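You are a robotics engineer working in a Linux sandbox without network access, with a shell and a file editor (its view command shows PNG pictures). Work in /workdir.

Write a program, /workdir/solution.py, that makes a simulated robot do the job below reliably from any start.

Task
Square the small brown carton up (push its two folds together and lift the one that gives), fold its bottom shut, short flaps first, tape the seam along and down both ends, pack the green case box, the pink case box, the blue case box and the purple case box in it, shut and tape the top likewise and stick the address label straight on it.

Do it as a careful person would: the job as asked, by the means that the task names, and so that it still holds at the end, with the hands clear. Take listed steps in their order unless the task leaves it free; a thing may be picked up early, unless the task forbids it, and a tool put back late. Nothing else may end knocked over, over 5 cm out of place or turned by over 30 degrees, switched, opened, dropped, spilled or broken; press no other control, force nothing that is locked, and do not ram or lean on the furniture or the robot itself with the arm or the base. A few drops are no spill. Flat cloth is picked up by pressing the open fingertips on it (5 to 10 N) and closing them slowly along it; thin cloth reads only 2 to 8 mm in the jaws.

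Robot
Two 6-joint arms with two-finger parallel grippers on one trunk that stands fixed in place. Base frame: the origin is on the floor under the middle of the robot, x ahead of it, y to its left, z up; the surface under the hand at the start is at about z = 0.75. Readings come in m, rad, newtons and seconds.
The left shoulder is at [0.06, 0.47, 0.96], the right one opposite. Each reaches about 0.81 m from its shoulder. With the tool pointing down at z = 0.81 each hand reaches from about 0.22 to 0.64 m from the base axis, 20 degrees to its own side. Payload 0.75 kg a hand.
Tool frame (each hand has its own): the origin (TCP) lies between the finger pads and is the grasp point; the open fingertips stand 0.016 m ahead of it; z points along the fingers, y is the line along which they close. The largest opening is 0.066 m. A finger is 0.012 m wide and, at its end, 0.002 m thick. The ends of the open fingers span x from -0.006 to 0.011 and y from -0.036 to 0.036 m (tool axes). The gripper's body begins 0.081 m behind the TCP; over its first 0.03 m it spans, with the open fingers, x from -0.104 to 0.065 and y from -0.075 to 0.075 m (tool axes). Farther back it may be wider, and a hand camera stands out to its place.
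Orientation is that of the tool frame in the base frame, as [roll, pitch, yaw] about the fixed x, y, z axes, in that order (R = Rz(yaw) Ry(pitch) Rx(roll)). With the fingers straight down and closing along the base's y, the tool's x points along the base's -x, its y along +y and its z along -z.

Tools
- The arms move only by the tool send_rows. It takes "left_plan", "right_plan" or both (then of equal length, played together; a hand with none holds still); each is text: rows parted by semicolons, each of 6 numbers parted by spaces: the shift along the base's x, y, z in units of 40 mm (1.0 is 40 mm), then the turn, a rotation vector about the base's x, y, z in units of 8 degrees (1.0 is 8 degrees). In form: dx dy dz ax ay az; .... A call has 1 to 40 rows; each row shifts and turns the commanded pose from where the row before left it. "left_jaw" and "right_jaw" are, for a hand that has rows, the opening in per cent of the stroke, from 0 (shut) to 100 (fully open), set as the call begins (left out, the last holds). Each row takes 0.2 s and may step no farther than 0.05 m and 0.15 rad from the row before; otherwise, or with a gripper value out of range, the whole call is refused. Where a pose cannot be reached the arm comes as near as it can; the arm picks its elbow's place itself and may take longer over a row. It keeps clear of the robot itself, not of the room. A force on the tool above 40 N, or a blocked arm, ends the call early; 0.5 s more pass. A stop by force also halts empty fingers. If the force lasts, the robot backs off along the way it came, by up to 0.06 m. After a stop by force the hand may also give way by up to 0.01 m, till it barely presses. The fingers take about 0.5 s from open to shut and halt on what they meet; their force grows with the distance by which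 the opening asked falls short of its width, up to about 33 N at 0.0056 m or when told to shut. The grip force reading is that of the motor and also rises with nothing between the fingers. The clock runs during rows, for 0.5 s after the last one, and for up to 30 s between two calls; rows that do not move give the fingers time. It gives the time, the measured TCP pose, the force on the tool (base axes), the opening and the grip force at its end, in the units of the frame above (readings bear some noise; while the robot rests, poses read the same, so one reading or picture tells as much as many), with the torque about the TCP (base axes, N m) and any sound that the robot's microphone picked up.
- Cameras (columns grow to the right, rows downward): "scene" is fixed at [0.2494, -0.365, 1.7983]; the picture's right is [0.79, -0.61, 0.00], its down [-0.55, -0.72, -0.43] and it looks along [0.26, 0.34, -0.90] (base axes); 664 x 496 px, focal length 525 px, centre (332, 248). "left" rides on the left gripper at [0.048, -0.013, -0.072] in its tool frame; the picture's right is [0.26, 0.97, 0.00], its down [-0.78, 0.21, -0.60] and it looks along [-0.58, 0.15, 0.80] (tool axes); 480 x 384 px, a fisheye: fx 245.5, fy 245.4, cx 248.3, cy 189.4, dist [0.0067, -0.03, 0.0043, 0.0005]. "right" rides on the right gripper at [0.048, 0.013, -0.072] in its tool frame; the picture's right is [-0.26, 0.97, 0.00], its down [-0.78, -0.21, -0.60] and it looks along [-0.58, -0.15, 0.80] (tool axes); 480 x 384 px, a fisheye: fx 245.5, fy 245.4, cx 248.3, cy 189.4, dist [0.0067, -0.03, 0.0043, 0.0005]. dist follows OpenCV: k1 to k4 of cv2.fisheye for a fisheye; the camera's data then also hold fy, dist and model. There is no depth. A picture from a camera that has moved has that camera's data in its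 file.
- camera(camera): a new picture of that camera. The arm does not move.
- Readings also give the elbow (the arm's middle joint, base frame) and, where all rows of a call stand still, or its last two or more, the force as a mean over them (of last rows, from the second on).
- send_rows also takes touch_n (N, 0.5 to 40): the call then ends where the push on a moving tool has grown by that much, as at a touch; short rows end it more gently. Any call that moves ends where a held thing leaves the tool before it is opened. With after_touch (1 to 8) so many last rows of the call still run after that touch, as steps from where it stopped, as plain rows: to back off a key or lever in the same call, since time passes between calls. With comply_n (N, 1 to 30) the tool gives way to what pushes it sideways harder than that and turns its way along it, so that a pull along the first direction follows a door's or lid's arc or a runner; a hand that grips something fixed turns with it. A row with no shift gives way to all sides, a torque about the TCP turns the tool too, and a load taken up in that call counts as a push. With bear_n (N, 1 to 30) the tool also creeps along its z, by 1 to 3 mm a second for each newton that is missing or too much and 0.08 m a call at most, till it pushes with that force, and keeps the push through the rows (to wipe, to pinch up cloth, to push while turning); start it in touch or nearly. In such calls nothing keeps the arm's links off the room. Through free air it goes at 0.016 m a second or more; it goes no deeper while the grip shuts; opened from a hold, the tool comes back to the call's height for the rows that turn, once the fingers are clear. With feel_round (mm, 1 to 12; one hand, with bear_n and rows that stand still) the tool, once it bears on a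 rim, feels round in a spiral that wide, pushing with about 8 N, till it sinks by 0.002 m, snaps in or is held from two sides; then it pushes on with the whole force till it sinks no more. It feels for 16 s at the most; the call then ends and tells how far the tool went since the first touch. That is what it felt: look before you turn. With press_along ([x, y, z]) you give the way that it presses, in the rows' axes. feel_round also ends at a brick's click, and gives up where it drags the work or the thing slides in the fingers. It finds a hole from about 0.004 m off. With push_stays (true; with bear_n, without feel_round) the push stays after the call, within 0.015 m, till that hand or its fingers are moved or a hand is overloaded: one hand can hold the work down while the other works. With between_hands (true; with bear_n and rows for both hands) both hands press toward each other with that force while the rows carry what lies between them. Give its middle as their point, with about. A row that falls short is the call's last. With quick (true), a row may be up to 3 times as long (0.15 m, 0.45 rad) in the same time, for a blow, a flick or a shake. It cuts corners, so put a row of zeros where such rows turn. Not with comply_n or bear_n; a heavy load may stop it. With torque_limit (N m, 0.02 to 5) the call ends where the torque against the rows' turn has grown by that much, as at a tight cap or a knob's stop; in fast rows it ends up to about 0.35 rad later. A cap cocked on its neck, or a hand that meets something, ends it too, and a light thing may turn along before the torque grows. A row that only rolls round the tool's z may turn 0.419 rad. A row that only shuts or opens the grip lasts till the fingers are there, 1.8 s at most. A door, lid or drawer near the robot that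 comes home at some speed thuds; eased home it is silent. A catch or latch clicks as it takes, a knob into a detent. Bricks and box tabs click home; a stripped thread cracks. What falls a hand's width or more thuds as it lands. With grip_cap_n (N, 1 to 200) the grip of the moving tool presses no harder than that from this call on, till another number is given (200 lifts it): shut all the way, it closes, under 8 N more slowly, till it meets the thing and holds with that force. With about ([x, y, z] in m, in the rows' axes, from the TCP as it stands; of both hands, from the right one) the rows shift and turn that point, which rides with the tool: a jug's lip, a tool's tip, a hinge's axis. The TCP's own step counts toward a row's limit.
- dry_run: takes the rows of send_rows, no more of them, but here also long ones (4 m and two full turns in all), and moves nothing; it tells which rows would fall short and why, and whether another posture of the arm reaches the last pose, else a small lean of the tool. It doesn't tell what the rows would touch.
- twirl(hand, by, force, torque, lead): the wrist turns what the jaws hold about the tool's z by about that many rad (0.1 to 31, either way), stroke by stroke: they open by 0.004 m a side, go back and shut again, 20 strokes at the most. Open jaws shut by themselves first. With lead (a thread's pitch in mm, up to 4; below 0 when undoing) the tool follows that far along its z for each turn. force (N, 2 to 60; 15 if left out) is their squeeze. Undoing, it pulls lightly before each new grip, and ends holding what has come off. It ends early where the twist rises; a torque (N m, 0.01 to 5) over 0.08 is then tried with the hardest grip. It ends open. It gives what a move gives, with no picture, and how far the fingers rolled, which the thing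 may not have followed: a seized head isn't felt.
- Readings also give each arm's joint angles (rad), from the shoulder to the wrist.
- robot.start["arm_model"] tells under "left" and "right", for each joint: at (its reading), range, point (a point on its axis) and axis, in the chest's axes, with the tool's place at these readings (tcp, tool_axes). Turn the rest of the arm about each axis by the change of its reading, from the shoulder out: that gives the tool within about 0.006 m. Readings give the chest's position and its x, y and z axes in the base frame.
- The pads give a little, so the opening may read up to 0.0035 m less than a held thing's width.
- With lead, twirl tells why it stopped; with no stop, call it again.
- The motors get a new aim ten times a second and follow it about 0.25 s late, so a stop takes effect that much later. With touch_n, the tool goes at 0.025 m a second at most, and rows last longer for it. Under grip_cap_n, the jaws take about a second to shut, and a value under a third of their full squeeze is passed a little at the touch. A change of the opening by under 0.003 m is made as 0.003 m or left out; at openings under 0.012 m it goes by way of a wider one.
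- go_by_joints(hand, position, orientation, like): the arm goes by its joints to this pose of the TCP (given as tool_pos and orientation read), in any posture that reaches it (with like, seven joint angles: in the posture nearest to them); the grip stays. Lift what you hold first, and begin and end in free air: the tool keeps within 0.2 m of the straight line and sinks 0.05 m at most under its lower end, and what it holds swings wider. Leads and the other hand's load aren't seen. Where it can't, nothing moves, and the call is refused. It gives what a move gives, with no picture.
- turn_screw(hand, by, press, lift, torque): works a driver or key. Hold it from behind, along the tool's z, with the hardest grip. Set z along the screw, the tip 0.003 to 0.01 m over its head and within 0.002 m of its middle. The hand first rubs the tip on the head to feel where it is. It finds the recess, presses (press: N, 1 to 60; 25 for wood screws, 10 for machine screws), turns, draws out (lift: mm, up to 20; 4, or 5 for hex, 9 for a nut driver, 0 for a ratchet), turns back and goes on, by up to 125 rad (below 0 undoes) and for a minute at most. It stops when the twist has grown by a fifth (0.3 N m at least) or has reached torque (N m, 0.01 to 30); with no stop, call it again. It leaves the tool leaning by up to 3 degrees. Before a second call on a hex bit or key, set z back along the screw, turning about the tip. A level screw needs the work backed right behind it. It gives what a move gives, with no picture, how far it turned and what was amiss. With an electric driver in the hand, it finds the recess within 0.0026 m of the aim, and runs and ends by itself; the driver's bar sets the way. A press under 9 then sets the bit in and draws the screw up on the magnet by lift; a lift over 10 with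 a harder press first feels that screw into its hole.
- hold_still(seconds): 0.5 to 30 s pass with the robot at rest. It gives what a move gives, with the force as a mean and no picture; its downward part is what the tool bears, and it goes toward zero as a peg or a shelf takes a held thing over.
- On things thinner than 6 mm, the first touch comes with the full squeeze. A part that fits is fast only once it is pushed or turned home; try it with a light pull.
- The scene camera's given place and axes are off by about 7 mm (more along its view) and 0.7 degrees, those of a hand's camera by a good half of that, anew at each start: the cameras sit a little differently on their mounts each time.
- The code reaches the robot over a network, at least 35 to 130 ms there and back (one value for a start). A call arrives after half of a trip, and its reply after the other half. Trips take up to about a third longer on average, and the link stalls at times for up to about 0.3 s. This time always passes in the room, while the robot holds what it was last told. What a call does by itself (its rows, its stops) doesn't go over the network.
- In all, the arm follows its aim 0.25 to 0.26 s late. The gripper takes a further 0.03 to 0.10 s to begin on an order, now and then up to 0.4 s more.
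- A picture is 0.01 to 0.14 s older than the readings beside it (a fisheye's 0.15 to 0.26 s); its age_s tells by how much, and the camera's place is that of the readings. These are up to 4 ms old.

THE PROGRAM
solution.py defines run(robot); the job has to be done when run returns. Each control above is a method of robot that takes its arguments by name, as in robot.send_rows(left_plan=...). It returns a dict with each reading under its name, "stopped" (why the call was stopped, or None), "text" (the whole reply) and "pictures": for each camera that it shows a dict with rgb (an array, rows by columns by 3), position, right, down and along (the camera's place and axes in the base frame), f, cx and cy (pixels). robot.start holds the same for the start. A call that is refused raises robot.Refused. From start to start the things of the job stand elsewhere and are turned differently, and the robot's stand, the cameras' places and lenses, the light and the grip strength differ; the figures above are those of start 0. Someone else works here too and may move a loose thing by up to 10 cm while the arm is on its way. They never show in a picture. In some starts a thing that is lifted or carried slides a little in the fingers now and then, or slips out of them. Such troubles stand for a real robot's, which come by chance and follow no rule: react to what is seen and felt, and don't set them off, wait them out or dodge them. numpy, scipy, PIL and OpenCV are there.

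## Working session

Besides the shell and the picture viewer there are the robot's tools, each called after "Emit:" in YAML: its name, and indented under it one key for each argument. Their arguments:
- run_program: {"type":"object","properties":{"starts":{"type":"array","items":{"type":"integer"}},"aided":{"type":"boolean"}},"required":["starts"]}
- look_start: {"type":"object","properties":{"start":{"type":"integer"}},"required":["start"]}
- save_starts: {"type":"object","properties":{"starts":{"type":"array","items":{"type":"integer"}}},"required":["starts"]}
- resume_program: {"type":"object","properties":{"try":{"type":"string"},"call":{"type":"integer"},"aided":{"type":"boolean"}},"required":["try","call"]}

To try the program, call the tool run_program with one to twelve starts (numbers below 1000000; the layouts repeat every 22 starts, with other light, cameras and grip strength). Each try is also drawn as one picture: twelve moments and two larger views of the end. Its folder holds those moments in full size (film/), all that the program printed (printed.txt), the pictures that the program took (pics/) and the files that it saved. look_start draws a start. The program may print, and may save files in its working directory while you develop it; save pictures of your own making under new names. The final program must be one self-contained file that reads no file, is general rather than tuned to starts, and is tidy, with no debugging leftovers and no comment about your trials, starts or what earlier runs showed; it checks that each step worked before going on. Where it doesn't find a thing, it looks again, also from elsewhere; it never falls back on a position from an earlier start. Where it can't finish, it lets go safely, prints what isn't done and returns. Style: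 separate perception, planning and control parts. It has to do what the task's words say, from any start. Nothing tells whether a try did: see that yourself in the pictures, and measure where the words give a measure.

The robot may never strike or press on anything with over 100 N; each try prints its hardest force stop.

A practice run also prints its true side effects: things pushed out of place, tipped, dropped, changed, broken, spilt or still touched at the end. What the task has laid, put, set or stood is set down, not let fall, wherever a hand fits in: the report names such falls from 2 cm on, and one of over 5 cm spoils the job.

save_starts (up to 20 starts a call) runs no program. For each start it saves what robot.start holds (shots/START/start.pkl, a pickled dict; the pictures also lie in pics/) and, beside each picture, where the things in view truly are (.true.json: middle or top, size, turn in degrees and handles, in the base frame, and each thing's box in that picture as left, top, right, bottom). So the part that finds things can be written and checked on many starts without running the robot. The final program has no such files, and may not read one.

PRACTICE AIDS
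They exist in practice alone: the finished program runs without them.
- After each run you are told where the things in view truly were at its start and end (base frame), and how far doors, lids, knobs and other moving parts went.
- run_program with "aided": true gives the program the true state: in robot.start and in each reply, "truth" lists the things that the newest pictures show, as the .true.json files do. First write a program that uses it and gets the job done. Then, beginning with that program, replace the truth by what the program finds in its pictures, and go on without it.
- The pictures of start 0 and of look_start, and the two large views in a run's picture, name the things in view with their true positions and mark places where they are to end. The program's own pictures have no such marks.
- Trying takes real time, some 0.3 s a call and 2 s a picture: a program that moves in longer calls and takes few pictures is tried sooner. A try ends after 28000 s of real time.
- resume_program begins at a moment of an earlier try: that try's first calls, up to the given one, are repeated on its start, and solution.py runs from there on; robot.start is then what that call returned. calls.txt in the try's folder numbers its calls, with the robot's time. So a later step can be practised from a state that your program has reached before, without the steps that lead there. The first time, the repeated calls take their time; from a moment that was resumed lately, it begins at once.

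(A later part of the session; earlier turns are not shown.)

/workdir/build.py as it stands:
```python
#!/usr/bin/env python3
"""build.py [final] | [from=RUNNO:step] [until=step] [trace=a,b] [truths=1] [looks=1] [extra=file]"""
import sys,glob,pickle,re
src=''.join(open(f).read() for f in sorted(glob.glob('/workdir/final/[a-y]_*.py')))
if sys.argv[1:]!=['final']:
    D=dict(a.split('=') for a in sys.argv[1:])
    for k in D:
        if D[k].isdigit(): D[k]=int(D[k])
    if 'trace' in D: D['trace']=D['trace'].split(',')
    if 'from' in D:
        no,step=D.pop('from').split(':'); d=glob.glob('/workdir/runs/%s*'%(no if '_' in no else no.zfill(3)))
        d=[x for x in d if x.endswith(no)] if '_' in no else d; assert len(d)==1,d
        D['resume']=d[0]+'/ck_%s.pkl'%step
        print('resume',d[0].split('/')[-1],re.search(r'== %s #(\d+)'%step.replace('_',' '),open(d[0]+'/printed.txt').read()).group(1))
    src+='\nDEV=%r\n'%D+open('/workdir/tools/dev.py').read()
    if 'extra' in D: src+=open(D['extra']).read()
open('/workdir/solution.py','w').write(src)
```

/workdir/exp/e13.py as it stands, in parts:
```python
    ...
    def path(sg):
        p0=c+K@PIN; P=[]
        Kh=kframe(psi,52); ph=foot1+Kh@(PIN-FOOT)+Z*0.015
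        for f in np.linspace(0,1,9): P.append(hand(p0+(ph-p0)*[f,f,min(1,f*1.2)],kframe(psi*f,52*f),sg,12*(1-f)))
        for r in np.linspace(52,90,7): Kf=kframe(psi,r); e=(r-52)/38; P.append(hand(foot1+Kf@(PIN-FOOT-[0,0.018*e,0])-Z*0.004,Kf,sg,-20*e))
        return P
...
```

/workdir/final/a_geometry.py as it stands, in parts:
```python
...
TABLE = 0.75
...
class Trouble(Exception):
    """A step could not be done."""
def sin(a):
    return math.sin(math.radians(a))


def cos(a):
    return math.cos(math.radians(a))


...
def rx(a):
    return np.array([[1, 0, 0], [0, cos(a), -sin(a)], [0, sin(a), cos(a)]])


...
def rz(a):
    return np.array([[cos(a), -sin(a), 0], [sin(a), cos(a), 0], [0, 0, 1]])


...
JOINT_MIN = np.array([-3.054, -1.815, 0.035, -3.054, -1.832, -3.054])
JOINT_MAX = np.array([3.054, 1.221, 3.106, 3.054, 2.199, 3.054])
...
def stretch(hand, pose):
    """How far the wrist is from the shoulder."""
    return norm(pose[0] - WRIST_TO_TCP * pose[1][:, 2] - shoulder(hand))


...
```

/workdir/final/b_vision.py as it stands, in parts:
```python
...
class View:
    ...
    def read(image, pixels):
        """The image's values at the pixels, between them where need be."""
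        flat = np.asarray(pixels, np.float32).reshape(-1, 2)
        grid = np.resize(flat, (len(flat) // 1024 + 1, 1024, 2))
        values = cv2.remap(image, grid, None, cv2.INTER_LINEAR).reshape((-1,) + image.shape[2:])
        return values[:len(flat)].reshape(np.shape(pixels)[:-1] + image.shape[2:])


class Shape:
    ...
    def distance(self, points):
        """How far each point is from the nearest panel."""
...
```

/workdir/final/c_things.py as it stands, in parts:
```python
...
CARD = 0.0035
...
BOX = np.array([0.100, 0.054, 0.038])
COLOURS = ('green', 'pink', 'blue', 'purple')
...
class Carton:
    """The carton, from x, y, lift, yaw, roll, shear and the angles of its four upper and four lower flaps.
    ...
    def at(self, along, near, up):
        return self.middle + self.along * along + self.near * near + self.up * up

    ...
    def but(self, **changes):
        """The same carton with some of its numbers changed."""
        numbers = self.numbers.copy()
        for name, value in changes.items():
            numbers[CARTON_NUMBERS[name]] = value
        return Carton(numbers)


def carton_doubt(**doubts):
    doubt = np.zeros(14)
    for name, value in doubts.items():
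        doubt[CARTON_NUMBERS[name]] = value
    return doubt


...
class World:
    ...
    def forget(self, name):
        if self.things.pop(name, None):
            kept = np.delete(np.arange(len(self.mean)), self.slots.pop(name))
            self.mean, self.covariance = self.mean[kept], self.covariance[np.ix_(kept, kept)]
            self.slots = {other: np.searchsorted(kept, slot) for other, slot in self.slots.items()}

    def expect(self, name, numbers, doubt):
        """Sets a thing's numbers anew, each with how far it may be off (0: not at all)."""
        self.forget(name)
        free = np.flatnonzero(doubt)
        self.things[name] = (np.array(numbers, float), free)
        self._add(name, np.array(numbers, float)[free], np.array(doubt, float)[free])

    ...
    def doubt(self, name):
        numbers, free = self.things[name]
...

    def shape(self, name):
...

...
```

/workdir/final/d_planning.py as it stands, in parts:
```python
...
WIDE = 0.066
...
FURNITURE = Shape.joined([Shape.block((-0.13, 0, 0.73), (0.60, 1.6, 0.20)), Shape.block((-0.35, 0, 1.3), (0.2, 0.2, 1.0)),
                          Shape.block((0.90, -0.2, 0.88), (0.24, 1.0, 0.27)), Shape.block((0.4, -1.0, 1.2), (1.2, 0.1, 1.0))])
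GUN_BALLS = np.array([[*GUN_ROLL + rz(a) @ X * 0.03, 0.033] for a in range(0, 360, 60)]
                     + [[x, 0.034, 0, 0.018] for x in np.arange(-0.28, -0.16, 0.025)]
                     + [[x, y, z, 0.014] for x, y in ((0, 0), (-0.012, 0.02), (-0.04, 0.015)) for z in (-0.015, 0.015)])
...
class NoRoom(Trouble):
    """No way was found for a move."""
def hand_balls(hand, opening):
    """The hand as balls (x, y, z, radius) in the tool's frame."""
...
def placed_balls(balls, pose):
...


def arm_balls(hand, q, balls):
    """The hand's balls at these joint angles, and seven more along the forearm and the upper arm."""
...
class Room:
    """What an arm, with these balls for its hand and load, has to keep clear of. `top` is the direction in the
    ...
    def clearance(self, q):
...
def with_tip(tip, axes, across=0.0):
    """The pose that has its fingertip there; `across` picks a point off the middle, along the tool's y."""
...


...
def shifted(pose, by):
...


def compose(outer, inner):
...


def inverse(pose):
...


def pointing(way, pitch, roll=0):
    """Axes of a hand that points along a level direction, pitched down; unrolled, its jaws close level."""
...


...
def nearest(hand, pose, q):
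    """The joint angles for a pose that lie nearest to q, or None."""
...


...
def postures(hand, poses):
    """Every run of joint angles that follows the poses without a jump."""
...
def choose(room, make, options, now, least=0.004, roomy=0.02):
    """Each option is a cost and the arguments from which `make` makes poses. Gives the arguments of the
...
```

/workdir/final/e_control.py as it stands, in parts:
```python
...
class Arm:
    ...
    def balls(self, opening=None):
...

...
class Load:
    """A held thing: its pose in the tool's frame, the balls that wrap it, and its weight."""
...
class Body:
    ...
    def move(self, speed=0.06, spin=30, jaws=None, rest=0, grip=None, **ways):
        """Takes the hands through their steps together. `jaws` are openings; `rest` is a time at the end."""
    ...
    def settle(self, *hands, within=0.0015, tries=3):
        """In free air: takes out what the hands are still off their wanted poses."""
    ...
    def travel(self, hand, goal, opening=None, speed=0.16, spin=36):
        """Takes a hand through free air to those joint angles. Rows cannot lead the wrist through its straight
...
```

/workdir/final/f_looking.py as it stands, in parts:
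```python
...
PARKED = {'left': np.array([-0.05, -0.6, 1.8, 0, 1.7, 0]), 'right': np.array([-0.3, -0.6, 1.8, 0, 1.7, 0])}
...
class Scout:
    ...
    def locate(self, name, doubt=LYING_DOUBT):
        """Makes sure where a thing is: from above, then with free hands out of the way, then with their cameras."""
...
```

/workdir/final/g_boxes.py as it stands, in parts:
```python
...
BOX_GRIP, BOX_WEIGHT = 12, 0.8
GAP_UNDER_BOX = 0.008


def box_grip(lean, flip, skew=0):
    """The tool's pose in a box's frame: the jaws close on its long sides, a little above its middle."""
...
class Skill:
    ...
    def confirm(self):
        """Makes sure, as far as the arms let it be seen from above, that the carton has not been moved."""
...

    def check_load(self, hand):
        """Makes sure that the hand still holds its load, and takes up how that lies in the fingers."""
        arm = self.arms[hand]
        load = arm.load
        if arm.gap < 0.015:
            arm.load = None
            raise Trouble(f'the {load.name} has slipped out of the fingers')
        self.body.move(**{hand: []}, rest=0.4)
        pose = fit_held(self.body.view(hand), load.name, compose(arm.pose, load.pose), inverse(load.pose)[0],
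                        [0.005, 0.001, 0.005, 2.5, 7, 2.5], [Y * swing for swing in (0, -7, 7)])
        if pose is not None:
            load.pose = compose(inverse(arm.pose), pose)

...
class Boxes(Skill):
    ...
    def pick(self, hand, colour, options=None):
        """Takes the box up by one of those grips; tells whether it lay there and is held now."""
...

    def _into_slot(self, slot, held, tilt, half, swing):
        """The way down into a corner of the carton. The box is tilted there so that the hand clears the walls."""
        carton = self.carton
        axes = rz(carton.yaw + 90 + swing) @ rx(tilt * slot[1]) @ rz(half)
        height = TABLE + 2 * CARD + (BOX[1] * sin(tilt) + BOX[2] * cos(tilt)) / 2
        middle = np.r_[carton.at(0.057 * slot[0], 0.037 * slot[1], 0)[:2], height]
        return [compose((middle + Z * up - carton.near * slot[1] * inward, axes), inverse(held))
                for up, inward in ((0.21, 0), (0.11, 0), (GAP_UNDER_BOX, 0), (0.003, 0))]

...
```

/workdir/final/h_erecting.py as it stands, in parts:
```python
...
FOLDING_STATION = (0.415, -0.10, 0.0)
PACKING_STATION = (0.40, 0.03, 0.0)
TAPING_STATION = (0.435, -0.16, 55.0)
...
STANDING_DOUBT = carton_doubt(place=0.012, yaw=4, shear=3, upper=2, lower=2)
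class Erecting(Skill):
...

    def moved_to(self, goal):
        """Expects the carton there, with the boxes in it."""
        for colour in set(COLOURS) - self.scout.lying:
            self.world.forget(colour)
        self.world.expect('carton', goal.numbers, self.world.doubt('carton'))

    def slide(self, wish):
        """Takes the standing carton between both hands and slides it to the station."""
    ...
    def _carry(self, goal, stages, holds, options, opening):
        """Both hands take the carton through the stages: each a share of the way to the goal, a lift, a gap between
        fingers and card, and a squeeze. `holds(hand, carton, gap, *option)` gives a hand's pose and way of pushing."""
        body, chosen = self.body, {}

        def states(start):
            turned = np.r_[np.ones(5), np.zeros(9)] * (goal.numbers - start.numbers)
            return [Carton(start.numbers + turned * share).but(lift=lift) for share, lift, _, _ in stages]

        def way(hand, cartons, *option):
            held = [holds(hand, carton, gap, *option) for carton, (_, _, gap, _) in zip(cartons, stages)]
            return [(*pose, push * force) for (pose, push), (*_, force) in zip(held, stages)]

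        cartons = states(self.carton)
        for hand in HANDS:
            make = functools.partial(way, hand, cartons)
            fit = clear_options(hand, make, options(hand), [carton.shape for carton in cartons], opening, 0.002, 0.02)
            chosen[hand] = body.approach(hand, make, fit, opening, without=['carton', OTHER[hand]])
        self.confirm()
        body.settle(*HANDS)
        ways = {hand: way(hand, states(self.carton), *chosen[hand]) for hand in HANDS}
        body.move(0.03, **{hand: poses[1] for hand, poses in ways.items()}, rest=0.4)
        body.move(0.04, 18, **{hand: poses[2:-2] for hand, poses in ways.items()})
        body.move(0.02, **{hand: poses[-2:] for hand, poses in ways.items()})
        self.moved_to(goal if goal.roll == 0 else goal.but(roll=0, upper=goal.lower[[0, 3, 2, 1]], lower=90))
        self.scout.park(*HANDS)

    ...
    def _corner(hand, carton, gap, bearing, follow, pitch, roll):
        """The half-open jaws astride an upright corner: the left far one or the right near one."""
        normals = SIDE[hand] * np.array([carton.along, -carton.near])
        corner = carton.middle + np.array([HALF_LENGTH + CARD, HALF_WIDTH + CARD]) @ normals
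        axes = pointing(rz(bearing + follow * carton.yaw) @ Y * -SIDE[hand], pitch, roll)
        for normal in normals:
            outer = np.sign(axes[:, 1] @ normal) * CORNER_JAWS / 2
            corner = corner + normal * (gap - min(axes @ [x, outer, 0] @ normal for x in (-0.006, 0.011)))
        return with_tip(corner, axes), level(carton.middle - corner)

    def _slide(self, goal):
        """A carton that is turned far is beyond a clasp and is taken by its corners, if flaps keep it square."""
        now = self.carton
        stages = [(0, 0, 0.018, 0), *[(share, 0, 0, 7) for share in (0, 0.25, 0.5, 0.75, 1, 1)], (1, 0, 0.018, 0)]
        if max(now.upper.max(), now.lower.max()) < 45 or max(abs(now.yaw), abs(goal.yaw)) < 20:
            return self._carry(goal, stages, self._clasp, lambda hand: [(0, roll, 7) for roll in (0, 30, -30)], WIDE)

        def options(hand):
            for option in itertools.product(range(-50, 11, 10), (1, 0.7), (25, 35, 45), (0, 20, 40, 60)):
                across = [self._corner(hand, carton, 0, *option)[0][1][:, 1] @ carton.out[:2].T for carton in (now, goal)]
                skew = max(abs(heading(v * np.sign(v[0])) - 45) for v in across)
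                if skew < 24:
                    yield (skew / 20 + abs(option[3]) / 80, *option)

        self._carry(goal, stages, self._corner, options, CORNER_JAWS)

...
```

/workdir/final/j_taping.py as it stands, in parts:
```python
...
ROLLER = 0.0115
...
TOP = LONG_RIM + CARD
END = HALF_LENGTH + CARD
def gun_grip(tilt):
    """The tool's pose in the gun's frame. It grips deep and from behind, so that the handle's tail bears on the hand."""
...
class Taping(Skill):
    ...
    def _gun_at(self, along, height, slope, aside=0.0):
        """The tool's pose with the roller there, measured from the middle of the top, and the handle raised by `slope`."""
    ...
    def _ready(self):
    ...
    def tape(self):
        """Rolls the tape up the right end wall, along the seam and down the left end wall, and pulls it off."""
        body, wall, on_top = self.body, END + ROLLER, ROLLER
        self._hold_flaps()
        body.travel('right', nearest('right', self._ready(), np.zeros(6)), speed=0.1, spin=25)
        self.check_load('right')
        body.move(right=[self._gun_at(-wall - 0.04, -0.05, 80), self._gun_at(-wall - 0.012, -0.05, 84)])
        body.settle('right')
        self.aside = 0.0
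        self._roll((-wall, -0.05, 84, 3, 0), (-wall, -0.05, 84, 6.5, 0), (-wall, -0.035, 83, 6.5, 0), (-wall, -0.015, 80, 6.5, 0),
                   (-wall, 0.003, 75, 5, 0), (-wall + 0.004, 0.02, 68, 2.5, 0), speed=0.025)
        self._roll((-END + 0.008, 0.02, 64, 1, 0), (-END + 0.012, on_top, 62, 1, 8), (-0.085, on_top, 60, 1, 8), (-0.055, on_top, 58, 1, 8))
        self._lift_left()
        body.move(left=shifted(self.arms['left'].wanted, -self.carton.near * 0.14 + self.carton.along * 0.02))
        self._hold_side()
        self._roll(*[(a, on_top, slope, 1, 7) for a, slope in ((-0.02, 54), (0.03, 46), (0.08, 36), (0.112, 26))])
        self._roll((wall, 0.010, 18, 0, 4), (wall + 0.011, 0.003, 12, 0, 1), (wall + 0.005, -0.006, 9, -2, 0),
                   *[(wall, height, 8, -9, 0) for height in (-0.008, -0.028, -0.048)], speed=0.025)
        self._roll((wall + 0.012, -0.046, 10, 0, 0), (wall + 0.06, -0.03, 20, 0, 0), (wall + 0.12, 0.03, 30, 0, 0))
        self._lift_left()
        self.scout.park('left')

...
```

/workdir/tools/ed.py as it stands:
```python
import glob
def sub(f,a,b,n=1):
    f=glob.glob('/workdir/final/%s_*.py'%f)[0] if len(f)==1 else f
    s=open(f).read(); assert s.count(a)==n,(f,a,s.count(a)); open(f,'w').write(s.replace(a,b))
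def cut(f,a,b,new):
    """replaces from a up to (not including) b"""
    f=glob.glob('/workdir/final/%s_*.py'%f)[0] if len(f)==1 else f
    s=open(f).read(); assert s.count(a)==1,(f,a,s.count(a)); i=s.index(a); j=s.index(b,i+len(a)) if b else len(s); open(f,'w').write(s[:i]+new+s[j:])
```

```bash
cd /workdir && python3 - <<'E'
import sys; sys.path.insert(0,'tools')
from ed import *
s=open('final/g_boxes.py').read()
i=s.index("    def _into_slot(")
s=s[:i]+'''    def _into_slot(self, slot, held, half):
        """The way down into a corner of the carton. The box is tilted so that the hand stays between the flaps."""
        carton = self.carton
        axes = rz(carton.yaw + 90) @ rx(PACKING_TILT * slot[1]) @ rz(half)
        height = TABLE + 2 * CARD + (BOX[1] * sin(PACKING_TILT) + BOX[2] * cos(PACKING_TILT)) / 2
        middle = np.r_[carton.at(0.058 * slot[0], 0.032 * slot[1], 0)[:2], height]
        return [compose((middle + Z * up - carton.near * slot[1] * inward, axes), inverse(held))
                for up, inward in ((0.21, 0), (0.12, 0), (0.075, 0.002), (0.04, 0.004), (GAP_UNDER_BOX, 0))]

    def pack(self, colour, slot):
        """Sets a box into the corner (along, near: each 1 or -1) of the open carton."""
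        body, arm, ways = self.body, self.arms['left'], [(0, 0), (0, 180)]

        def fitting(lean):
            make = functools.partial(self._into_slot, slot, inverse(box_grip(lean, 1)))
            try:
                return choose(Room('left', hand_balls('left', 0.062), [self.carton.shape]), make, ways, PARKED['left'], 0, 0.008)[2]
            except NoRoom:
                return np.inf

        costs = {lean: fitting(lean) + abs(lean) / 60 for lean in range(-30, 31, 6)}
        grips = [(cost, lean * flip, flip, 0) for lean, cost in costs.items() if cost < np.inf for flip in (1, -1)]
        if not grips:
            raise NoRoom('the left hand finds no way into the carton')
        if not any(self.pick('left', colour, grips) for _ in range(4)):
            raise Trouble(f'the {colour} box was not gripped')
        self.scout.locate('carton', STANDING_DOUBT * carton_doubt(place=1, yaw=1))
        room = body.room('left', COLOURS, 0.056)
        (half,), q, _ = choose(room, functools.partial(self._into_slot, slot, arm.load.pose), ways, arm.goal, -0.003, 0.008)
        body.travel('left', q)
        self.check_load('left')
        self.confirm()
        poses = self._into_slot(slot, arm.load.pose, half)
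        body.move(left=poses[:2])
        body.settle('left')
        body.move(0.04, left=poses[2:])
        body.settle('left', within=0.003, tries=1)
        body.move(0.02, left=shifted(poses[-1], -Z * (GAP_UNDER_BOX + 0.001)))
        self._check_grip('left')
        body.move(jaws={'left': 0.064}, rest=0.8)
        arm.load = None
        body.move(0.05, left=poses[::-1])
'''+"\n\n"
open('final/g_boxes.py','w').write(s)
sub('g',"GAP_UNDER_BOX = 0.008\n","GAP_UNDER_BOX = 0.008\nPACKING_TILT = 19\n")
sub('g','''    def check_load(self, hand):
        """Makes sure that the hand still holds its load, and takes up how that lies in the fingers."""
        arm = self.arms[hand]
        load = arm.load
        if arm.gap < 0.015:
            arm.load = None
            raise Trouble(f'the {load.name} has slipped out of the fingers')
''','''    def _check_grip(self, hand):
        arm = self.arms[hand]
        if arm.gap < 0.015:
            name, arm.load = arm.load.name, None
            self.scout.lying.add(name)
            raise Trouble(f'the {name} has slipped out of the fingers')

    def check_load(self, hand):
        """Makes sure that the hand still holds its load, and takes up how that lies in the fingers."""
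        self._check_grip(hand)
        arm = self.arms[hand]
        load = arm.load
''')
sub('h','''    def moved_to(self, goal):
        """Expects the carton there, with the boxes in it."""
        for colour in set(COLOURS) - self.scout.lying:
            self.world.forget(colour)
        self.world.expect('carton', goal.numbers, self.world.doubt('carton'))

''','')
sub('h',"        self.moved_to(goal if goal.roll == 0 else goal.but(roll=0, upper=goal.lower[[0, 3, 2, 1]], lower=90))\n",
"""        goal = goal if goal.roll == 0 else goal.but(roll=0, shear=-goal.shear, upper=goal.lower[[0, 3, 2, 1]], lower=90)
        self.world.expect('carton', goal.numbers, self.world.doubt('carton'))
""")
sub('h','''        if max(now.upper.max(), now.lower.max()) < 45 or max(abs(now.yaw), abs(goal.yaw)) < 20:
            return self._carry(goal, stages, self._clasp, lambda hand: [(0, roll, 7) for roll in (0, 30, -30)], WIDE)
''','''        loose = max(now.upper.max(), now.lower.max()) < 45
        if loose or max(abs(now.yaw), abs(goal.yaw)) < 20:
            try:
                return self._carry(goal, stages, self._clasp, lambda hand: [(0, roll, 7) for roll in (0, 30, -30)], WIDE)
            except NoRoom:
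                if loose:
                    raise
''')
E
cat tools/mock2.py | cut -c1-210
```

```text
"""mock2.py starts(a-b,c) [until] : kinematic dry run of final/"""
import sys,glob,pickle,io,contextlib,time,os
os.environ['OMP_NUM_THREADS']=os.environ['OPENBLAS_NUM_THREADS']='1'
def one(s):
    G={'__name__':'m'}; exec(open('/workdir/tools/F.py').read(),G); N=G['true_numbers'](G['truth'](s))
    src=''.join(open(f).read() for f in sorted(glob.glob('/workdir/final/[a-y]_*.py')))
    D={'mock':1,'keep':0,'until':sys.argv[2] if len(sys.argv)>2 else None,'trace':sys.argv[3].split(',') if len(sys.argv)>3 else None}
    exec(compile(src+'\nDEV=%r\n'%D+open('/workdir/tools/dev.py').read()+open('/workdir/tools/mock_hooks.py').read(),'sol','exec'),G)
    out=io.StringIO(); t=time.time()
    with contextlib.redirect_stdout(out): G['mock'](pickle.load(open('/workdir/shots/%d/start.pkl'%s,'rb')),N)
    return '%2d (%.0fs) %s'%(s,time.time()-t,out.getvalue().strip())
if __name__=='__main__':
    S=[]
    for p in sys.argv[1].split(','): a=p.split('-'); S+=range(int(a[0]),int(a[-1])+1)
    from multiprocessing import Pool
    with Pool(min(len(S),os.cpu_count())) as P:
        for o in P.imap(one,S): print(o)
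```

```bash
cd /workdir && nproc; cat tools/mock_hooks.py | cut -c1-200; python3 tools/mock2.py 0-21 | cut -c1-330
```

```text
2

class _Mock:
    class Refused(Exception): pass
    def __init__(s,start):
        s.start=start; s.q={h:np.delete(np.array(start[h+'_joint angles']),2) for h in HANDS}; s.cmd={h:fk(h,s.q[h]) for h in HANDS}; s.gap=dict.fromkeys(HANDS,WIDE); s.held=dict.fromkeys(HANDS,0); s.
    def reply(s):
        r={'stopped':None,'time_s':s.t}
        for h in HANDS: r.update({h+'_joint angles':np.insert(s.q[h],2,0),h+'_finger_gap':s.gap[h],h+'_contact_force':[0,0,0]})
        return r
    def note(s,key,c,lim):
        if c<lim:
            import sys; f=sys._getframe(); names=[]
            while f: names.append(f); f=f.f_back
            f=[f for f in names if isinstance(f.f_locals.get('self'),(Skill,Scout))][0]
            k='%s:%d %s'%(f.f_code.co_name,f.f_lineno,key); s.worst[k]=min(s.worst.get(k,9),c)
    def send_rows(s,**a):
        rows={h:np.array([[float(x) for x in r.split()] for r in a[h+'_plan'].split(';')]) for h in HANDS if h+'_plan' in a}
        assert len({len(r) for r in rows.values()})==1; b=s.job.body; w=s.job.world
        for h in rows:
            assert np.linalg.norm(rows[h][:,:3],axis=1).max()*.04<=.05 and np.linalg.norm(rows[h][:,3:],axis=1).max()*math.radians(8)<=.15
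            if h+'_jaw' in a:
                g=a[h+'_jaw']/100*WIDE; p,R=fk(h,s.q[h])
                if g>=s.held[h]: s.held[h]=0
                if g<s.gap[h] and not s.held[h]:
                    for n,wd in [(c,.054) for c in COLOURS]+[('gun',.0216)]:
                        if n in w and g<wd<s.gap[h] and w.shape(n).distance(p[None])[0]<.021: s.held[h]=wd
                s.gap[h]=max(g,s.held[h])
        for k in range(len(rows[h])):
            for h in rows:
                r=rows[h][k]; s.cmd[h]=(s.cmd[h][0]+r[:3]*.04,turn(r[3:]*math.radians(8))@s.cmd[h][1]); q=nearest(h,s.cmd[h],s.q[h])
                assert q is not None and np.abs(q-s.q[h]).max()<1,'jump %s %s'%(s.q[h],q)
                s.q[h]=q
            s.t+=.2
            if k%2==0:
                for h in rows:
                    balls=arm_balls(h,s.q[h],b.arms[h].balls(s.gap[h])); o=OTHER[h]
                    s.note(h[0]+' arms',gaps(balls,arm_balls(o,s.q[o],b.arms[o].balls(s.gap[o]))).min(),.004)
                    s.note(h[0]+' furniture',(FURNITURE.distance(balls[:,:3])-balls[:,3]).min(),.004)
                    s.note(h[0]+' reach',.6-stretch(h,s.cmd[h]),.015); s.note(h[0]+' q5',abs(s.q[h][4])/1e3,.00012)
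                    for n in w.things:
                        if n!='carton' and not (n in COLOURS+('gun',) and w.shape(n).distance(s.cmd[h][0][None])[0]<.03): s.note(h[0]+' '+n,(w.shape(n).distance(balls[:,:3])-balls[:,3]).min(),.002)
        s.t+=.5; return s.reply()
    def go_by_joints(s,hand,position,orientation,like):
        s.cmd[hand]=(np.array(position),Rotation.from_euler('xyz',orientation).as_matrix()); s.q[hand]=nearest(hand,s.cmd[hand],np.delete(like,2)); s.t+=1.5; return s.reply()
    def hold_still(s,seconds): s.t+=seconds; return s.reply()
def mock(start,N):
    SAG[:]=0; PLAY[:]=0; PLAY_UNDER_LOAD[:]=0; STIFFNESS[:]=1e9; m=_Mock(start)
    if 'gun' not in N: c=Carton(N['carton']); N['gun']=np.array([.62,corners(c.shape)[:,1].min()-.165,GUN_HEIGHT,5,0,0])
    def look(self,camera,sought=None):
        for n in self.lying:
            if n not in self.world: self.world.expect(n,N[n],np.ones(len(N[n])))
        return dict.fromkeys(self.world.things,True)
    Scout.look=look; World.unsure=lambda s,h:0
    init=Job.__init__
    def init2(self,robot): init(self,robot); m.job=self
    Job.__init__=init2
    if 'mock_more' in globals(): mock_more(m)
    job=run(m)
    print('t%.0f n%d'%(m.t,job.body.robot.n),'; '.join('%s %.1f'%(k,v*1e3) for k,v in m.worst.items()))
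def mock_more(m):
    Skill.check_load=lambda self,hand:None
    Skill.confirm=lambda self:None
 0 (11s) FAILED purple #308 NoRoom('the left hand finds no way into the carton') pack:1570 < do:2147
t748 n308 long_flaps:1943 r reach -2.4; long_flaps:1945 r reach 2.6; put_gun:2093 r reach 12.5
 1 (11s) FAILED purple #314 NoRoom('the left hand finds no way into the carton') pack:1570 < do:2147
t768 n314 long_flaps:1943 r reach -2.4; long_flaps:1945 r reach 2.6; put_gun:2093 r reach 12.4
 2 (11s) FAILED purple #308 NoRoom('the left hand finds no way into the carton') pack:1570 < do:2147
t747 n308 long_flaps:1943 r reach -2.4; long_flaps:1945 r reach 2.6; put_gun:2093 r reach 12.5
 3 (10s) FAILED purple #314 NoRoom('the left hand finds no way into the carton') pack:1570 < do:2147
t768 n314 long_flaps:1943 r reach -2.4; long_flaps:1945 r reach 2.6; put_gun:2093 r reach 11.5
 4 (12s) FAILED purple #308 NoRoom('the left hand finds no way into the carton') pack:1570 < do:2147
t754 n308 long_flaps:1943 r reach -2.4; long_flaps:1945 r reach 2.6; put_gun:2093 r reach 10.5
 5 (10s) FAILED purple #294 NoRoom('the left hand finds no way into the carton') pack:1570 < do:2147
t712 n294 put:1490 l green 1.7; put:1491 l green -3.3; long_flaps:1943 r reach -2.4; long_flaps:1945 r reach 2.6; put_gun:2093 r reach 12.5
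 6 (16s) FAILED purple #314 NoRoom('the left hand finds no way into the carton') pack:1570 < do:2147
t763 n314 long_flaps:1943 r reach -2.4; long_flaps:1945 r reach 2.6; put_gun:2093 r reach 11.8
 7 (3s) FAILED fetch #64 NoRoom('the right hand has no room for the next move') choose:948 < approach:1230 < put:1486 < clear_away:1543 < <lambda>:2138
t125 n64
 8 (10s) FAILED purple #308 NoRoom('the left hand finds no way into the carton') pack:1570 < do:2147
t748 n308 long_flaps:1943 r reach -2.4; long_flaps:1945 r reach 2.6; put_gun:2093 r reach 11.9
 9 (2s) FAILED fetch #68 NoRoom('the right hand has no room for the next move') choose:948 < approach:1230 < put:1486 < clear_away:1543 < <lambda>:2138
t123 n68
10 (10s) FAILED purple #302 NoRoom('the left hand finds no way into the carton') pack:1570 < do:2147
t741 n302 long_flaps:1943 r reach -2.4; long_flaps:1945 r reach 2.6; put_gun:2093 r reach 12.9
11 (10s) FAILED purple #315 NoRoom('the left hand finds no way into the carton') pack:1570 < do:2147
t766 n315 long_flaps:1943 r reach -2.4; long_flaps:1945 r reach 2.6; put_gun:2093 r reach 11.6
12 (10s) FAILED purple #295 NoRoom('the left hand finds no way into the carton') pack:1570 < do:2147
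t730 n295 long_flaps:1943 r reach -2.4; long_flaps:1945 r reach 2.6; put_gun:2093 r reach 12.6
13 (10s) FAILED purple #314 NoRoom('the left hand finds no way into the carton') pack:1570 < do:2147
t761 n314 long_flaps:1943 r reach -2.4; long_flaps:1945 r reach 2.6; put_gun:2093 r reach 11.6
14 (9s) FAILED purple #302 NoRoom('the left hand finds no way into the carton') pack:1570 < do:2147
t731 n302 long_flaps:1943 r reach -2.4; long_flaps:1945 r reach 2.6; put_gun:2093 r reach 11.5
15 (10s) FAILED purple #314 NoRoom('the left hand finds no way into the carton') pack:1570 < do:2147
t765 n314 long_flaps:1943 r reach -2.4; long_flaps:1945 r reach 2.6; put_gun:2093 r reach 11.9
16 (11s) FAILED purple #324 NoRoom('the left hand finds no way into the carton') pack:1570 < do:2147
t779 n324 pick:1475 l feeder -2.2; long_flaps:1943 r reach -2.4; long_flaps:1945 r reach 2.6; put_gun:2093 r reach 11.5
17 (13s) FAILED purple #326 NoRoom('the left hand finds no way into the carton') pack:1570 < do:2147
t794 n326 long_flaps:1943 r reach -2.4; long_flaps:1945 r reach 2.6; put_gun:2093 r reach 12.4
18 (2s) FAILED fetch #68 NoRoom('the right hand has no room for the next move') choose:948 < approach:1230 < put:1486 < clear_away:1543 < <lambda>:2138
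t129 n68
19 (11s) FAILED purple #336 NoRoom('the left hand finds no way into the carton') pack:1570 < do:2147
t810 n336 long_flaps:1943 r reach 10.9; put_gun:2093 r reach 13.6
20 (13s) FAILED t slide #405 NoRoom('the left hand has no room for the next move') choose:948 < approach:1230 < _carry:1765 < _slide:1814 < slide:1745
t1019 n405 long_flaps:1943 r reach -2.4; long_flaps:1945 r reach 2.6; put_gun:2093 r reach 10.5; pack:1576 l reach 6.0; pack:1580 l reach 6.0; pack:1588 l reach 6.0; look_from:1282 l reach 11.0
21 (10s) FAILED purple #319 NoRoom('the left hand finds no way into the carton') pack:1570 < do:2147
t770 n319 long_flaps:1943 r reach -2.4; long_flaps:1945 r reach 2.6; put_gun:2093 r reach 11.8
```

```bash
cd /workdir && cat > /tmp/t.py <<'E'
exec(open('/workdir/tools/F.py').read())
class S(Boxes):
    def __init__(s,c): s.c=c
    carton=property(lambda s:s.c)
for place in ((.40,.03),(.42,.06)):
  c=Carton([*place,0,0,0,0]+[0]*4+[90]*4); b=S(c); room=Room('left',hand_balls('left',.062),[c.shape])
  for slot in ((-1,-1),(-1,1),(1,-1),(1,1)):
    for half in (0,180):
        o=[]
        for lean in range(-30,31,6):
            P=b._into_slot(slot,inverse(box_grip(lean,1)),half); runs=list(postures('left',P))
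            if not runs: o.append('  --   '); continue
            run=max(runs,key=lambda r:min(room.clearance(q) for q in r)); q=min(run,key=room.clearance); balls=arm_balls('left',q,room.balls); d=room.shape.distance(balls[:,:3])-balls[:,3]
            o.append('%3.0f/%-3d'%(room.clearance(q)*1e3,d.argmin()))
        print(slot,half,''.join(o))
E
python3 /tmp/t.py
```

```text
(-1, -1) 0   --     --     --     --     --     --     --     7/13   7/13   8/13   8/0  
(-1, -1) 180   8/13   8/0   -2/19 -18/19   --     --     --     --     --     --     --   
(-1, 1) 0   --     --     --     --     --     --     --     --     --     8/7    8/6  
(-1, 1) 180   8/7    8/6    --     --     --     --     --     --     --     --     --   
(1, -1) 0   --     --    -2/20 -18/20 -21/19  -8/18 -22/18  -9/18 -19/15 -31/14 -31/14 
(1, -1) 180 -31/14 -31/14 -19/15 -18/17 -14/17  -4/17   7/7    7/7    7/7    --     --   
(1, 1) 0   --     --     --     --     --    -8/18 -22/18  -9/18 -19/15 -31/14 -31/14 
(1, 1) 180 -31/14 -31/14 -19/15 -18/17 -14/17  -4/17   --     --     --     --     --   
(-1, -1) 0   --     --     --     --     --     --     7/13   7/13   7/13   8/13   8/0  
(-1, -1) 180   8/13   8/0   -2/19 -18/19 -21/19   --     --     --     --     --     --   
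(-1, 1) 0   --     --     --     --     --     --     --     --     --     8/7    8/6  
(-1, 1) 180   8/7    8/6    --     --     --     --     --     --     --     --     --   
(1, -1) 0   --     8/6   -2/20 -18/20 -21/19  -8/18 -22/18  -9/18 -19/15 -31/14 -31/14 
(1, -1) 180 -31/14 -31/14 -19/15 -18/17 -14/17  -4/17   7/7    7/7    7/7    8/7    --   
(1, 1) 0   --     --     --     --   -21/19  -8/18 -22/18  -9/18 -19/15 -31/14 -31/14 
(1, 1) 180 -31/14 -31/14 -19/15 -18/17 -14/17  -4/17   7/13   --     --     --     --   
```

```bash
cd /workdir && python3 - <<'E'
import sys; sys.path.insert(0,'tools')
from ed import *
cut('g',"    def _into_slot(","    def pack(",'''    def _into_slot(self, slot, held, half):
        """The way down into a corner of the carton. The box is tilted so that the hand stays between the flaps."""
        carton, poses = self.carton, []
        height = TABLE + 2 * CARD + (BOX[1] * sin(PACKING_TILT) + BOX[2] * cos(PACKING_TILT)) / 2
        for along, near, up, tilt in ((0.04, 0.02, 0.20, 0.3), (0.058, 0.032, 0.125, 1), (0.058, 0.030, 0.075, 1),
                                      (0.058, 0.028, 0.04, 1), (0.058, 0.032, GAP_UNDER_BOX, 1)):
            middle = np.r_[carton.at(along * slot[0], near * slot[1], 0)[:2], height + up]
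            axes = rz(carton.yaw + 90) @ rx(PACKING_TILT * tilt * slot[1]) @ rz(half)
            poses.append(compose((middle, axes), inverse(held)))
        return poses

''')
sub('h',"PACKING_STATION = (0.40, 0.03, 0.0)","PACKING_STATION = (0.405, 0.05, 0.0)")
s=open('tools/mock2.py').read()
s=s.replace("        for o in P.imap(one,S): print(o)","""        import re; seen={}
        for o in P.imap(one,S):
            head,_,rest=o.rpartition('\\n') if '\\n' in o else (o[:9],'',o[9:])
            notes=[n for n in rest.split(' ',2)[-1].split('; ') if n and abs(seen.get(n.rsplit(' ',1)[0],99)-float(n.rsplit(' ',1)[1]))>3] if rest.count(' ')>2 and 'reach' in rest else []
            seen.update({n.rsplit(' ',1)[0]:float(n.rsplit(' ',1)[1]) for n in notes})
            if 'FAILED' in head or notes or len(sys.argv)>3: print(head.replace('has no room for the next move','')[:400 if len(sys.argv)<4 else None],'; '.join(notes))""")
open('tools/mock2.py','w').write(s)
E
sed -i 's/for place in ((.40,.03),(.42,.06))/for place in ((.405,.05),)/' /tmp/t.py; python3 /tmp/t.py;  python3 tools/mock2.py 0-6,19,20
```

```text
(-1, -1) 0   --     --     --     --     --     --     7/13   7/13   7/13   8/13   8/0  
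(-1, -1) 180   8/13   8/0   -2/19 -18/19 -21/19   --     --     --     --     --     --   
(-1, 1) 0   --     --     --     --     --     --     --     --     7/7    8/7    8/6  
(-1, 1) 180   8/7    8/6   -2/20   --     --     --     --     --     --     --     --   
(1, -1) 0   --     --     --   -18/20 -21/19  -8/18 -22/18  -9/18 -19/15 -31/14 -31/14 
(1, -1) 180 -31/14 -31/14 -19/15 -18/17 -14/17  -4/17   7/7    7/7    --     --     --   
(1, 1) 0   --     --     --   -18/19 -21/19  -8/18 -22/18  -9/18 -19/15 -31/14 -31/14 
(1, 1) 180 -31/14 -31/14 -19/15 -18/17 -14/17  -4/17   7/13   7/13   --     --     --   
 0 (17s)  long_flaps:1945 r reach -2.4; long_flaps:1947 r reach 2.6; put_gun:2095 r reach 12.5; _roll:2066 r furniture -14.5
 2 (13s) FAILED t slide #387 NoRoom('the left arm finds no free way') free_way:988 < travel:1208 < approach:1231 < _carry:1767 < _slide:1816 
 5 (15s)  put:1490 l green 1.7; put:1491 l green -3.3
 6 (13s) FAILED t slide #393 NoRoom('the left arm finds no free way') free_way:988 < travel:1208 < approach:1231 < _carry:1767 < _slide:1816 
19 (14s) FAILED t slide #415 NoRoom('the left hand ') choose:948 < approach:1230 < _carry:1767 < _slide:1816 < slide:1747 long_flaps:1945 r reach 10.9
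20 (12s) FAILED t slide #405 NoRoom('the left hand ') choose:948 < approach:1230 < _carry:1767 < _slide:1816 < slide:1747 long_flaps:1945 r reach -2.4
```

```bash
cd /workdir && cat > /tmp/t.py <<'E'
exec(open('/workdir/tools/F.py').read())
class S(Taping):
    def __init__(s,c): s.c=c; s.arms={'right':type('A',(),{'load':Load('gun',inverse(gun_grip(57)),GUN_BALLS,3.5)})}
    carton=property(lambda s:s.c)
wall=END+ROLLER
load=inverse(gun_grip(57)); balls=np.vstack([hand_balls('right',.022),placed_balls(GUN_BALLS,load)])
for al in (8,12):
 for x,y,psi in itertools.product((.435,.46,.48),(-.16,-.20,-.24),(45,55,65)):
    c=Carton([x,y,0,psi,0,0]+[90]*8); t=S(c)
    P=[t._ready()]+[t._gun_at(*a) for a in ((-wall-.04,-.05,80),(-wall+.02,-.05,84),(-wall,.02,68),(-.055,.01,58),(.03,0,46),(.112,0,26),(wall+.011,0,12),(wall,-.008,al),(wall,-.048,al),(wall+.012,-.046,al+2),(wall+.06,-.01,24),(wall+.10,.06,34))]
    q=nearest('right',P[0],np.zeros(6)); Q=[]
    for p in P:
        q=q if q is None else nearest('right',p,q); Q.append(q)
    if q is None: continue
    f=min((FURNITURE.distance(b[:,:3])-b[:,3]).min() for b in [arm_balls('right',q,balls) for q in Q])
    tb=min((b[:,2]-b[:,3]).min()-TABLE for b in [arm_balls('right',q,balls) for q in Q])
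    ls=min(stretch('left',with_tip(c.at(a,-.058,TOP),pointing(rz(yw)@c.near,p))) for yw in (0,15,30,45) for p in (25,32,40) for a in (-.01,))
    r=max(stretch('right',p) for p in P)
    if r<.585 and f>-.005: print(al,x,y,psi,'furn %.0f tab %.0f reach %.3f q5 %.2f lim %.2f left %.3f'%(f*1e3,tb*1e3,r,min(abs(q[4]) for q in Q),min(min((q-JOINT_MIN).min(),(JOINT_MAX-q).min()) for q in Q),ls))
E
python3 /tmp/t.py
```

```text
(no output)
```

```bash
cd /workdir && sed -i 's/    if r<.585 and f>-.005: print/    if (r<.60 and f>-.012) or (x,y,psi)==(.435,-.16,55): print/; s/for al in (8,12)/for al in (8,13)/' /tmp/t.py && sed -i "s/'furn %.0f tab/np.argmax([stretch('right',p) for p in P]),'furn %.0f tab/" /tmp/t.py && python3 /tmp/t.py
```

```text
8 0.435 -0.16 55 12 furn -15 tab 44 reach 0.555 q5 0.74 lim 0.28 left 0.550
13 0.435 -0.16 55 12 furn -6 tab 44 reach 0.555 q5 0.74 lim 0.37 left 0.550
13 0.435 -0.16 65 1 furn -6 tab 44 reach 0.529 q5 0.62 lim 0.54 left 0.524
13 0.435 -0.2 45 12 furn -6 tab 44 reach 0.586 q5 0.74 lim 0.28 left 0.611
13 0.435 -0.2 55 12 furn -6 tab 44 reach 0.518 q5 0.69 lim 0.46 left 0.580
13 0.435 -0.2 65 1 furn -6 tab 44 reach 0.518 q5 0.57 lim 0.61 left 0.555
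13 0.435 -0.24 45 12 furn -6 tab 44 reach 0.548 q5 0.74 lim 0.39 left 0.640
13 0.435 -0.24 55 1 furn -6 tab 44 reach 0.483 q5 0.63 lim 0.55 left 0.610
13 0.435 -0.24 65 1 furn -6 tab 44 reach 0.511 q5 0.53 lim 0.68 left 0.587
13 0.46 -0.16 55 12 furn -6 tab 44 reach 0.551 q5 0.73 lim 0.37 left 0.568
13 0.46 -0.16 65 1 furn -6 tab 44 reach 0.551 q5 0.61 lim 0.55 left 0.541
13 0.46 -0.2 45 12 furn -6 tab 44 reach 0.584 q5 0.77 lim 0.28 left 0.628
13 0.46 -0.2 55 12 furn -6 tab 44 reach 0.514 q5 0.67 lim 0.47 left 0.596
13 0.46 -0.2 65 1 furn -6 tab 44 reach 0.541 q5 0.56 lim 0.62 left 0.571
13 0.46 -0.24 45 12 furn -6 tab 44 reach 0.546 q5 0.74 lim 0.39 left 0.657
13 0.46 -0.24 55 1 furn -6 tab 44 reach 0.506 q5 0.61 lim 0.56 left 0.626
13 0.46 -0.24 65 1 furn -6 tab 44 reach 0.534 q5 0.53 lim 0.69 left 0.602
13 0.48 -0.16 55 12 furn -6 tab 44 reach 0.549 q5 0.72 lim 0.38 left 0.582
13 0.48 -0.16 65 1 furn -6 tab 44 reach 0.569 q5 0.61 lim 0.55 left 0.555
13 0.48 -0.2 45 12 furn -4 tab 44 reach 0.583 q5 0.79 lim 0.28 left 0.643
13 0.48 -0.2 55 1 furn -6 tab 44 reach 0.531 q5 0.66 lim 0.47 left 0.610
13 0.48 -0.2 65 1 furn -6 tab 44 reach 0.559 q5 0.56 lim 0.60 left 0.584
13 0.48 -0.24 45 12 furn -4 tab 44 reach 0.545 q5 0.73 lim 0.39 left 0.671
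13 0.48 -0.24 55 1 furn -6 tab 44 reach 0.524 q5 0.60 lim 0.56 left 0.639
13 0.48 -0.24 65 1 furn -6 tab 44 reach 0.552 q5 0.53 lim 0.63 left 0.615
```

```bash
cd /workdir && python3 - <<'E'
import sys; sys.path.insert(0,'tools')
from ed import *
sub('j',"(wall + 0.011, 0.003, 12, 0, 1), (wall + 0.005, -0.006, 9, -2, 0),","(wall + 0.011, 0.003, 13, 0, 1), (wall + 0.005, -0.006, 11, -2, 0),")
sub('j',"(wall, height, 8, -9, 0) for height in (-0.008, -0.028, -0.048)","(wall, height, 11, -9, 0) for height in (-0.008, -0.026, -0.043)")
sub('j',"(wall + 0.012, -0.046, 10, 0, 0), (wall + 0.06, -0.03, 20, 0, 0), (wall + 0.12, 0.03, 30, 0, 0)","(wall + 0.012, -0.039, 13, 0, 0), (wall + 0.06, -0.02, 24, 0, 0), (wall + 0.115, 0.04, 36, 0, 0)")
sub('h',"corner = carton.middle + np.array(","corner = carton.at(0, 0, 0.025 * (carton.lower.min() > 45)) + np.array(")
sub('h',"(1, 0.7), (25, 35, 45), (0, 20, 40, 60))","(1, 0.7), (25, 35, 45, 55), (0, 20, 40, 60))")
sub('h',"yield (skew / 20 + abs(option[3]) / 80, *option)","yield (skew / 20 + abs(option[3]) / 80 + (option[2] > 45) / 2, *option)")
E
python3 tools/mock2.py 2,4,6,19,20; ./build.py from=077:flip until=t_slide boxes=1
```

```text
 2 (17s)  long_flaps:1945 r reach -2.4; long_flaps:1947 r reach 2.6; _roll:2066 r furniture -0.8
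19 (16s)  long_flaps:1945 r reach 10.9; put_gun:2095 r reach 14.7
20 (15s)  long_flaps:1945 r reach -2.4
resume 077_start1 496
```

Emit:
resume_program:
  try: "077_start1"
  call: 496
  aided: true

```text
start 1: the program ran to its end; ended at 1227 s after 200 calls; force stops 0; side effects: order carton is still touched; order carton right is still touched; order carton back is still touched; order carton left is still touched; picture: runs/079_start1/film.png
truly, at the start (base frame, m): green case box middle [0.346, 0.102, 0.769], turned -41.0 degrees; small brown carton inside top [0.435, -0.085, 0.838], turned -90.0 degrees; pink case box middle [0.376, 0.24, 0.769], turned 170.0 degrees; blue case box middle [0.487, 0.139, 0.769], turned 90.0 degrees; purple case box middle [0.692, -0.273, 0.769], turned -83.0 degrees; address label middle [0.625, 0.16, 0.825], turned -90.0 degrees; small brown carton back bottom flap middle [0.386, -0.255, 0.762], turned to 0.0 degrees (shut 90.0, open 0.0); small brown carton front bottom flap middle [0.386, -0.085, 0.752], turned to 0.0 degrees (shut 90.0, open 0.0); small brown carton back wall middle [0.48, -0.255, 0.762], turned to 178.0 degrees (shut 90.0, open 0.0); small brown carton left bottom flap middle [0.39, -0.05, 0.759], turned to 0.0 degrees (shut 90.0, open 0.0); small brown carton left wall middle [0.48, -0.05, 0.759], turned to 2.0 degrees (shut 90.0, open 0.0); small brown carton back top flap middle [0.574, -0.255, 0.762], turned to 0.0 degrees (shut 90.0, open 0.0); small brown carton front top flap middle [0.574, -0.085, 0.752], turned to 0.0 degrees (shut 90.0, open 0.0); small brown carton left top flap middle [0.57, -0.05, 0.759], turned to 0.0 degrees (shut 90.0, open 0.0); red tape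 gun middle [0.499, -0.503, 0.779], turned 5.0 degrees; label feeder middle [0.651, 0.16, 0.787], turned -90.0 degrees
truly, at the end (base frame, m): small brown carton middle [0.505, -0.089, 0.802], turned -83.0 degrees; green case box middle [0.463, -0.157, 0.776], turned 97.0 degrees; small brown carton inside top [0.419, -0.1, 0.758], turned -83.0 degrees; blue case box middle [0.445, -0.043, 0.776], turned 100.0 degrees; address label middle [0.625, 0.16, 0.825], turned -90.0 degrees; small brown carton right wall middle [0.435, -0.224, 0.802], turned to 87.8 degrees (shut 90.0, open 0.0); small brown carton left wall middle [0.403, 0.018, 0.802], turned to 87.8 degrees (shut 90.0, open 0.0); small brown carton left top flap middle [0.411, -0.025, 0.85], turned to 88.9 degrees (shut 90.0, open 0.0); small brown carton right top flap middle [0.428, -0.181, 0.85], turned to 88.9 degrees (shut 90.0, open 0.0); small brown carton back wall middle [0.334, -0.117, 0.802], turned to 92.2 degrees (shut 90.0, open 0.0); small brown carton front top flap middle [0.471, -0.093, 0.879], turned to 53.0 degrees (shut 90.0, open 0.0); small brown carton back top flap middle [0.367, -0.113, 0.88], turned to 51.3 degrees (shut 90.0, open 0.0); small brown carton back bottom flap middle [0.376, -0.112, 0.752], turned to 90.0 degrees (shut 90.0, open 0.0); small brown carton front bottom flap middle [0.462, -0.094, 0.752], turned to 90.0 degrees (shut 90.0, open 0.0); label feeder middle [0.651, 0.16, 0.787], turned -90.0 degrees; red tape gun middle [0.498, -0.501, 0.779], turned 4.0 degrees
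truly, parts that move: small brown carton back bottom flap turns from 90 (shut) to 0 (open) degrees: 0 at the start, 0 to 90.2 on the way, 90 at the end; small brown carton front bottom flap turns from 90 (shut) to 0 (open) degrees: 0 at the start, 0 to 90.2 on the way, 90 at the end; small brown carton back wall turns from 90 (shut) to 0 (open) degrees: 178 at the start, 92.2 to 178 on the way, 92.2 at the end; small brown carton left bottom flap turns from 90 (shut) to 0 (open) degrees: 0 at the start, 0 to 89.9 on the way, 89.7 at the end; small brown carton left wall turns from 90 (shut) to 0 (open) degrees: 2 at the start, 2 to 87.8 on the way, 87.8 at the end; small brown carton back top flap turns from 90 (shut) to 0 (open) degrees: 0 at the start, -1.5 to 90 on the way, 51.3 at the end; small brown carton front top flap turns from 90 (shut) to 0 (open) degrees: 0 at the start, -1 to 90.3 on the way, 53 at the end; small brown carton left top flap turns from 90 (shut) to 0 (open) degrees: 0 at the start, 0 to 123.9 on the way, 88.9 at the end
    est [392  33 804] yaw 2.1 roll 0 sh 2.2 up [ 1 -4  1 -1]
    tru [388  35 802] yaw 2.5 t [-0.  0.  1.] th [87.8] bot ? 90 90 90 top -0 -1 0 1
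   box err pi 7 -3 -0 | bl 6 -3 -1 | pu 8 -3 -0
== green #515 t877 cpu2
    est [392  33 804] yaw 2.1 roll 0 sh 2.2 up [ 1 -4  1 -1]
    tru [391  32 802] yaw 2.9 t [0. 0. 1.] th [87.8] bot ? ? 90 90 top -0 -1 0 -2
   box err bl 6 -3 -1 | pu 8 -3 -0
== pink #535 t916 cpu2
    est [396  30 804] yaw 2.7 roll 0 sh 2.2 up [ 1 -4  1 -1]
    tru [392  33 802] yaw 3.0 t [-0. -0.  1.] th [87.8] bot 90 90 ? ? top -0 -1 0 -2
   box err pu 8 -3 -0
== blue #555 t951 cpu1
    est [396  30 804] yaw 2.7 roll 0 sh 2.2 up [ 1 -4  1 -1]
    tru [393  32 802] yaw 2.8 t [0. 0. 1.] th [87.8] bot 90 90 90 90 top -0 -1 0 -2
== purple #578 t992 cpu1
    est [420 -98 804] yaw -0.3 roll 0 sh 2.4 up [ 1 -2  0 -1]
    tru [416 -95 803] yaw 0.2 t [-0.  0.  1.] th [87.8] bot 90 ? 90 ? top -0 -1 0 -2
== t middle #603 t1041 cpu2
    est [418 -98 804] yaw -0.2 roll 0 sh 2.2 up [75 -1 77 -2]
    tru [416 -95 803] yaw 0.2 t [-0.  0.  1.] th [87.8] bot 90 ? 90 ? top 75 -1 76 -2
== t short #631 t1096 cpu2
    est [418 -98 804] yaw -0.2 roll 0 sh 2.4 up [86 36 88 -2]
    tru [415 -94 802] yaw 0.2 t [ 0. -0.  1.] th [87.8] bot 90 ? ? 90 top 83 -1 88 36
== t fork #657 t1151 cpu1
    est [ 420 -100  804] yaw -0.0 roll 0 sh 2.3 up [88 52 89 52]
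    tru [417 -97 802] yaw 0.4 t [0. 0. 1.] th [87.7] bot ? 90 ? 90 top 89 53 89 51
== t long #678 t1205 cpu1
  #695 STOP stopped in row 4 (right hand): the held thing left the tool; the commanded pose is now the
FAILED t slide #695 Halt('stopped in row 4 (right hand): the held thing left the tool; the commanded pose is now the measured one') _send:1139 < move:1161 < _carry:1772 < _slide:1816 < slide:1747
   #695  |L tip 490 17 829 e(0 0 0) F(-2 3 1) g40.3 |R tip 363 -227 829 e(0 0 0) F(-1 -1 1) g40.0
    est [ 420 -100  804] yaw -0.0 roll 0 sh 2.3 up [89 52 89 52]
    tru [ 419 -103  802] yaw 7.3 t [-0.  0.  1.] th [87.8] bot ? 90 ? 90 top 89 53 89 51
```

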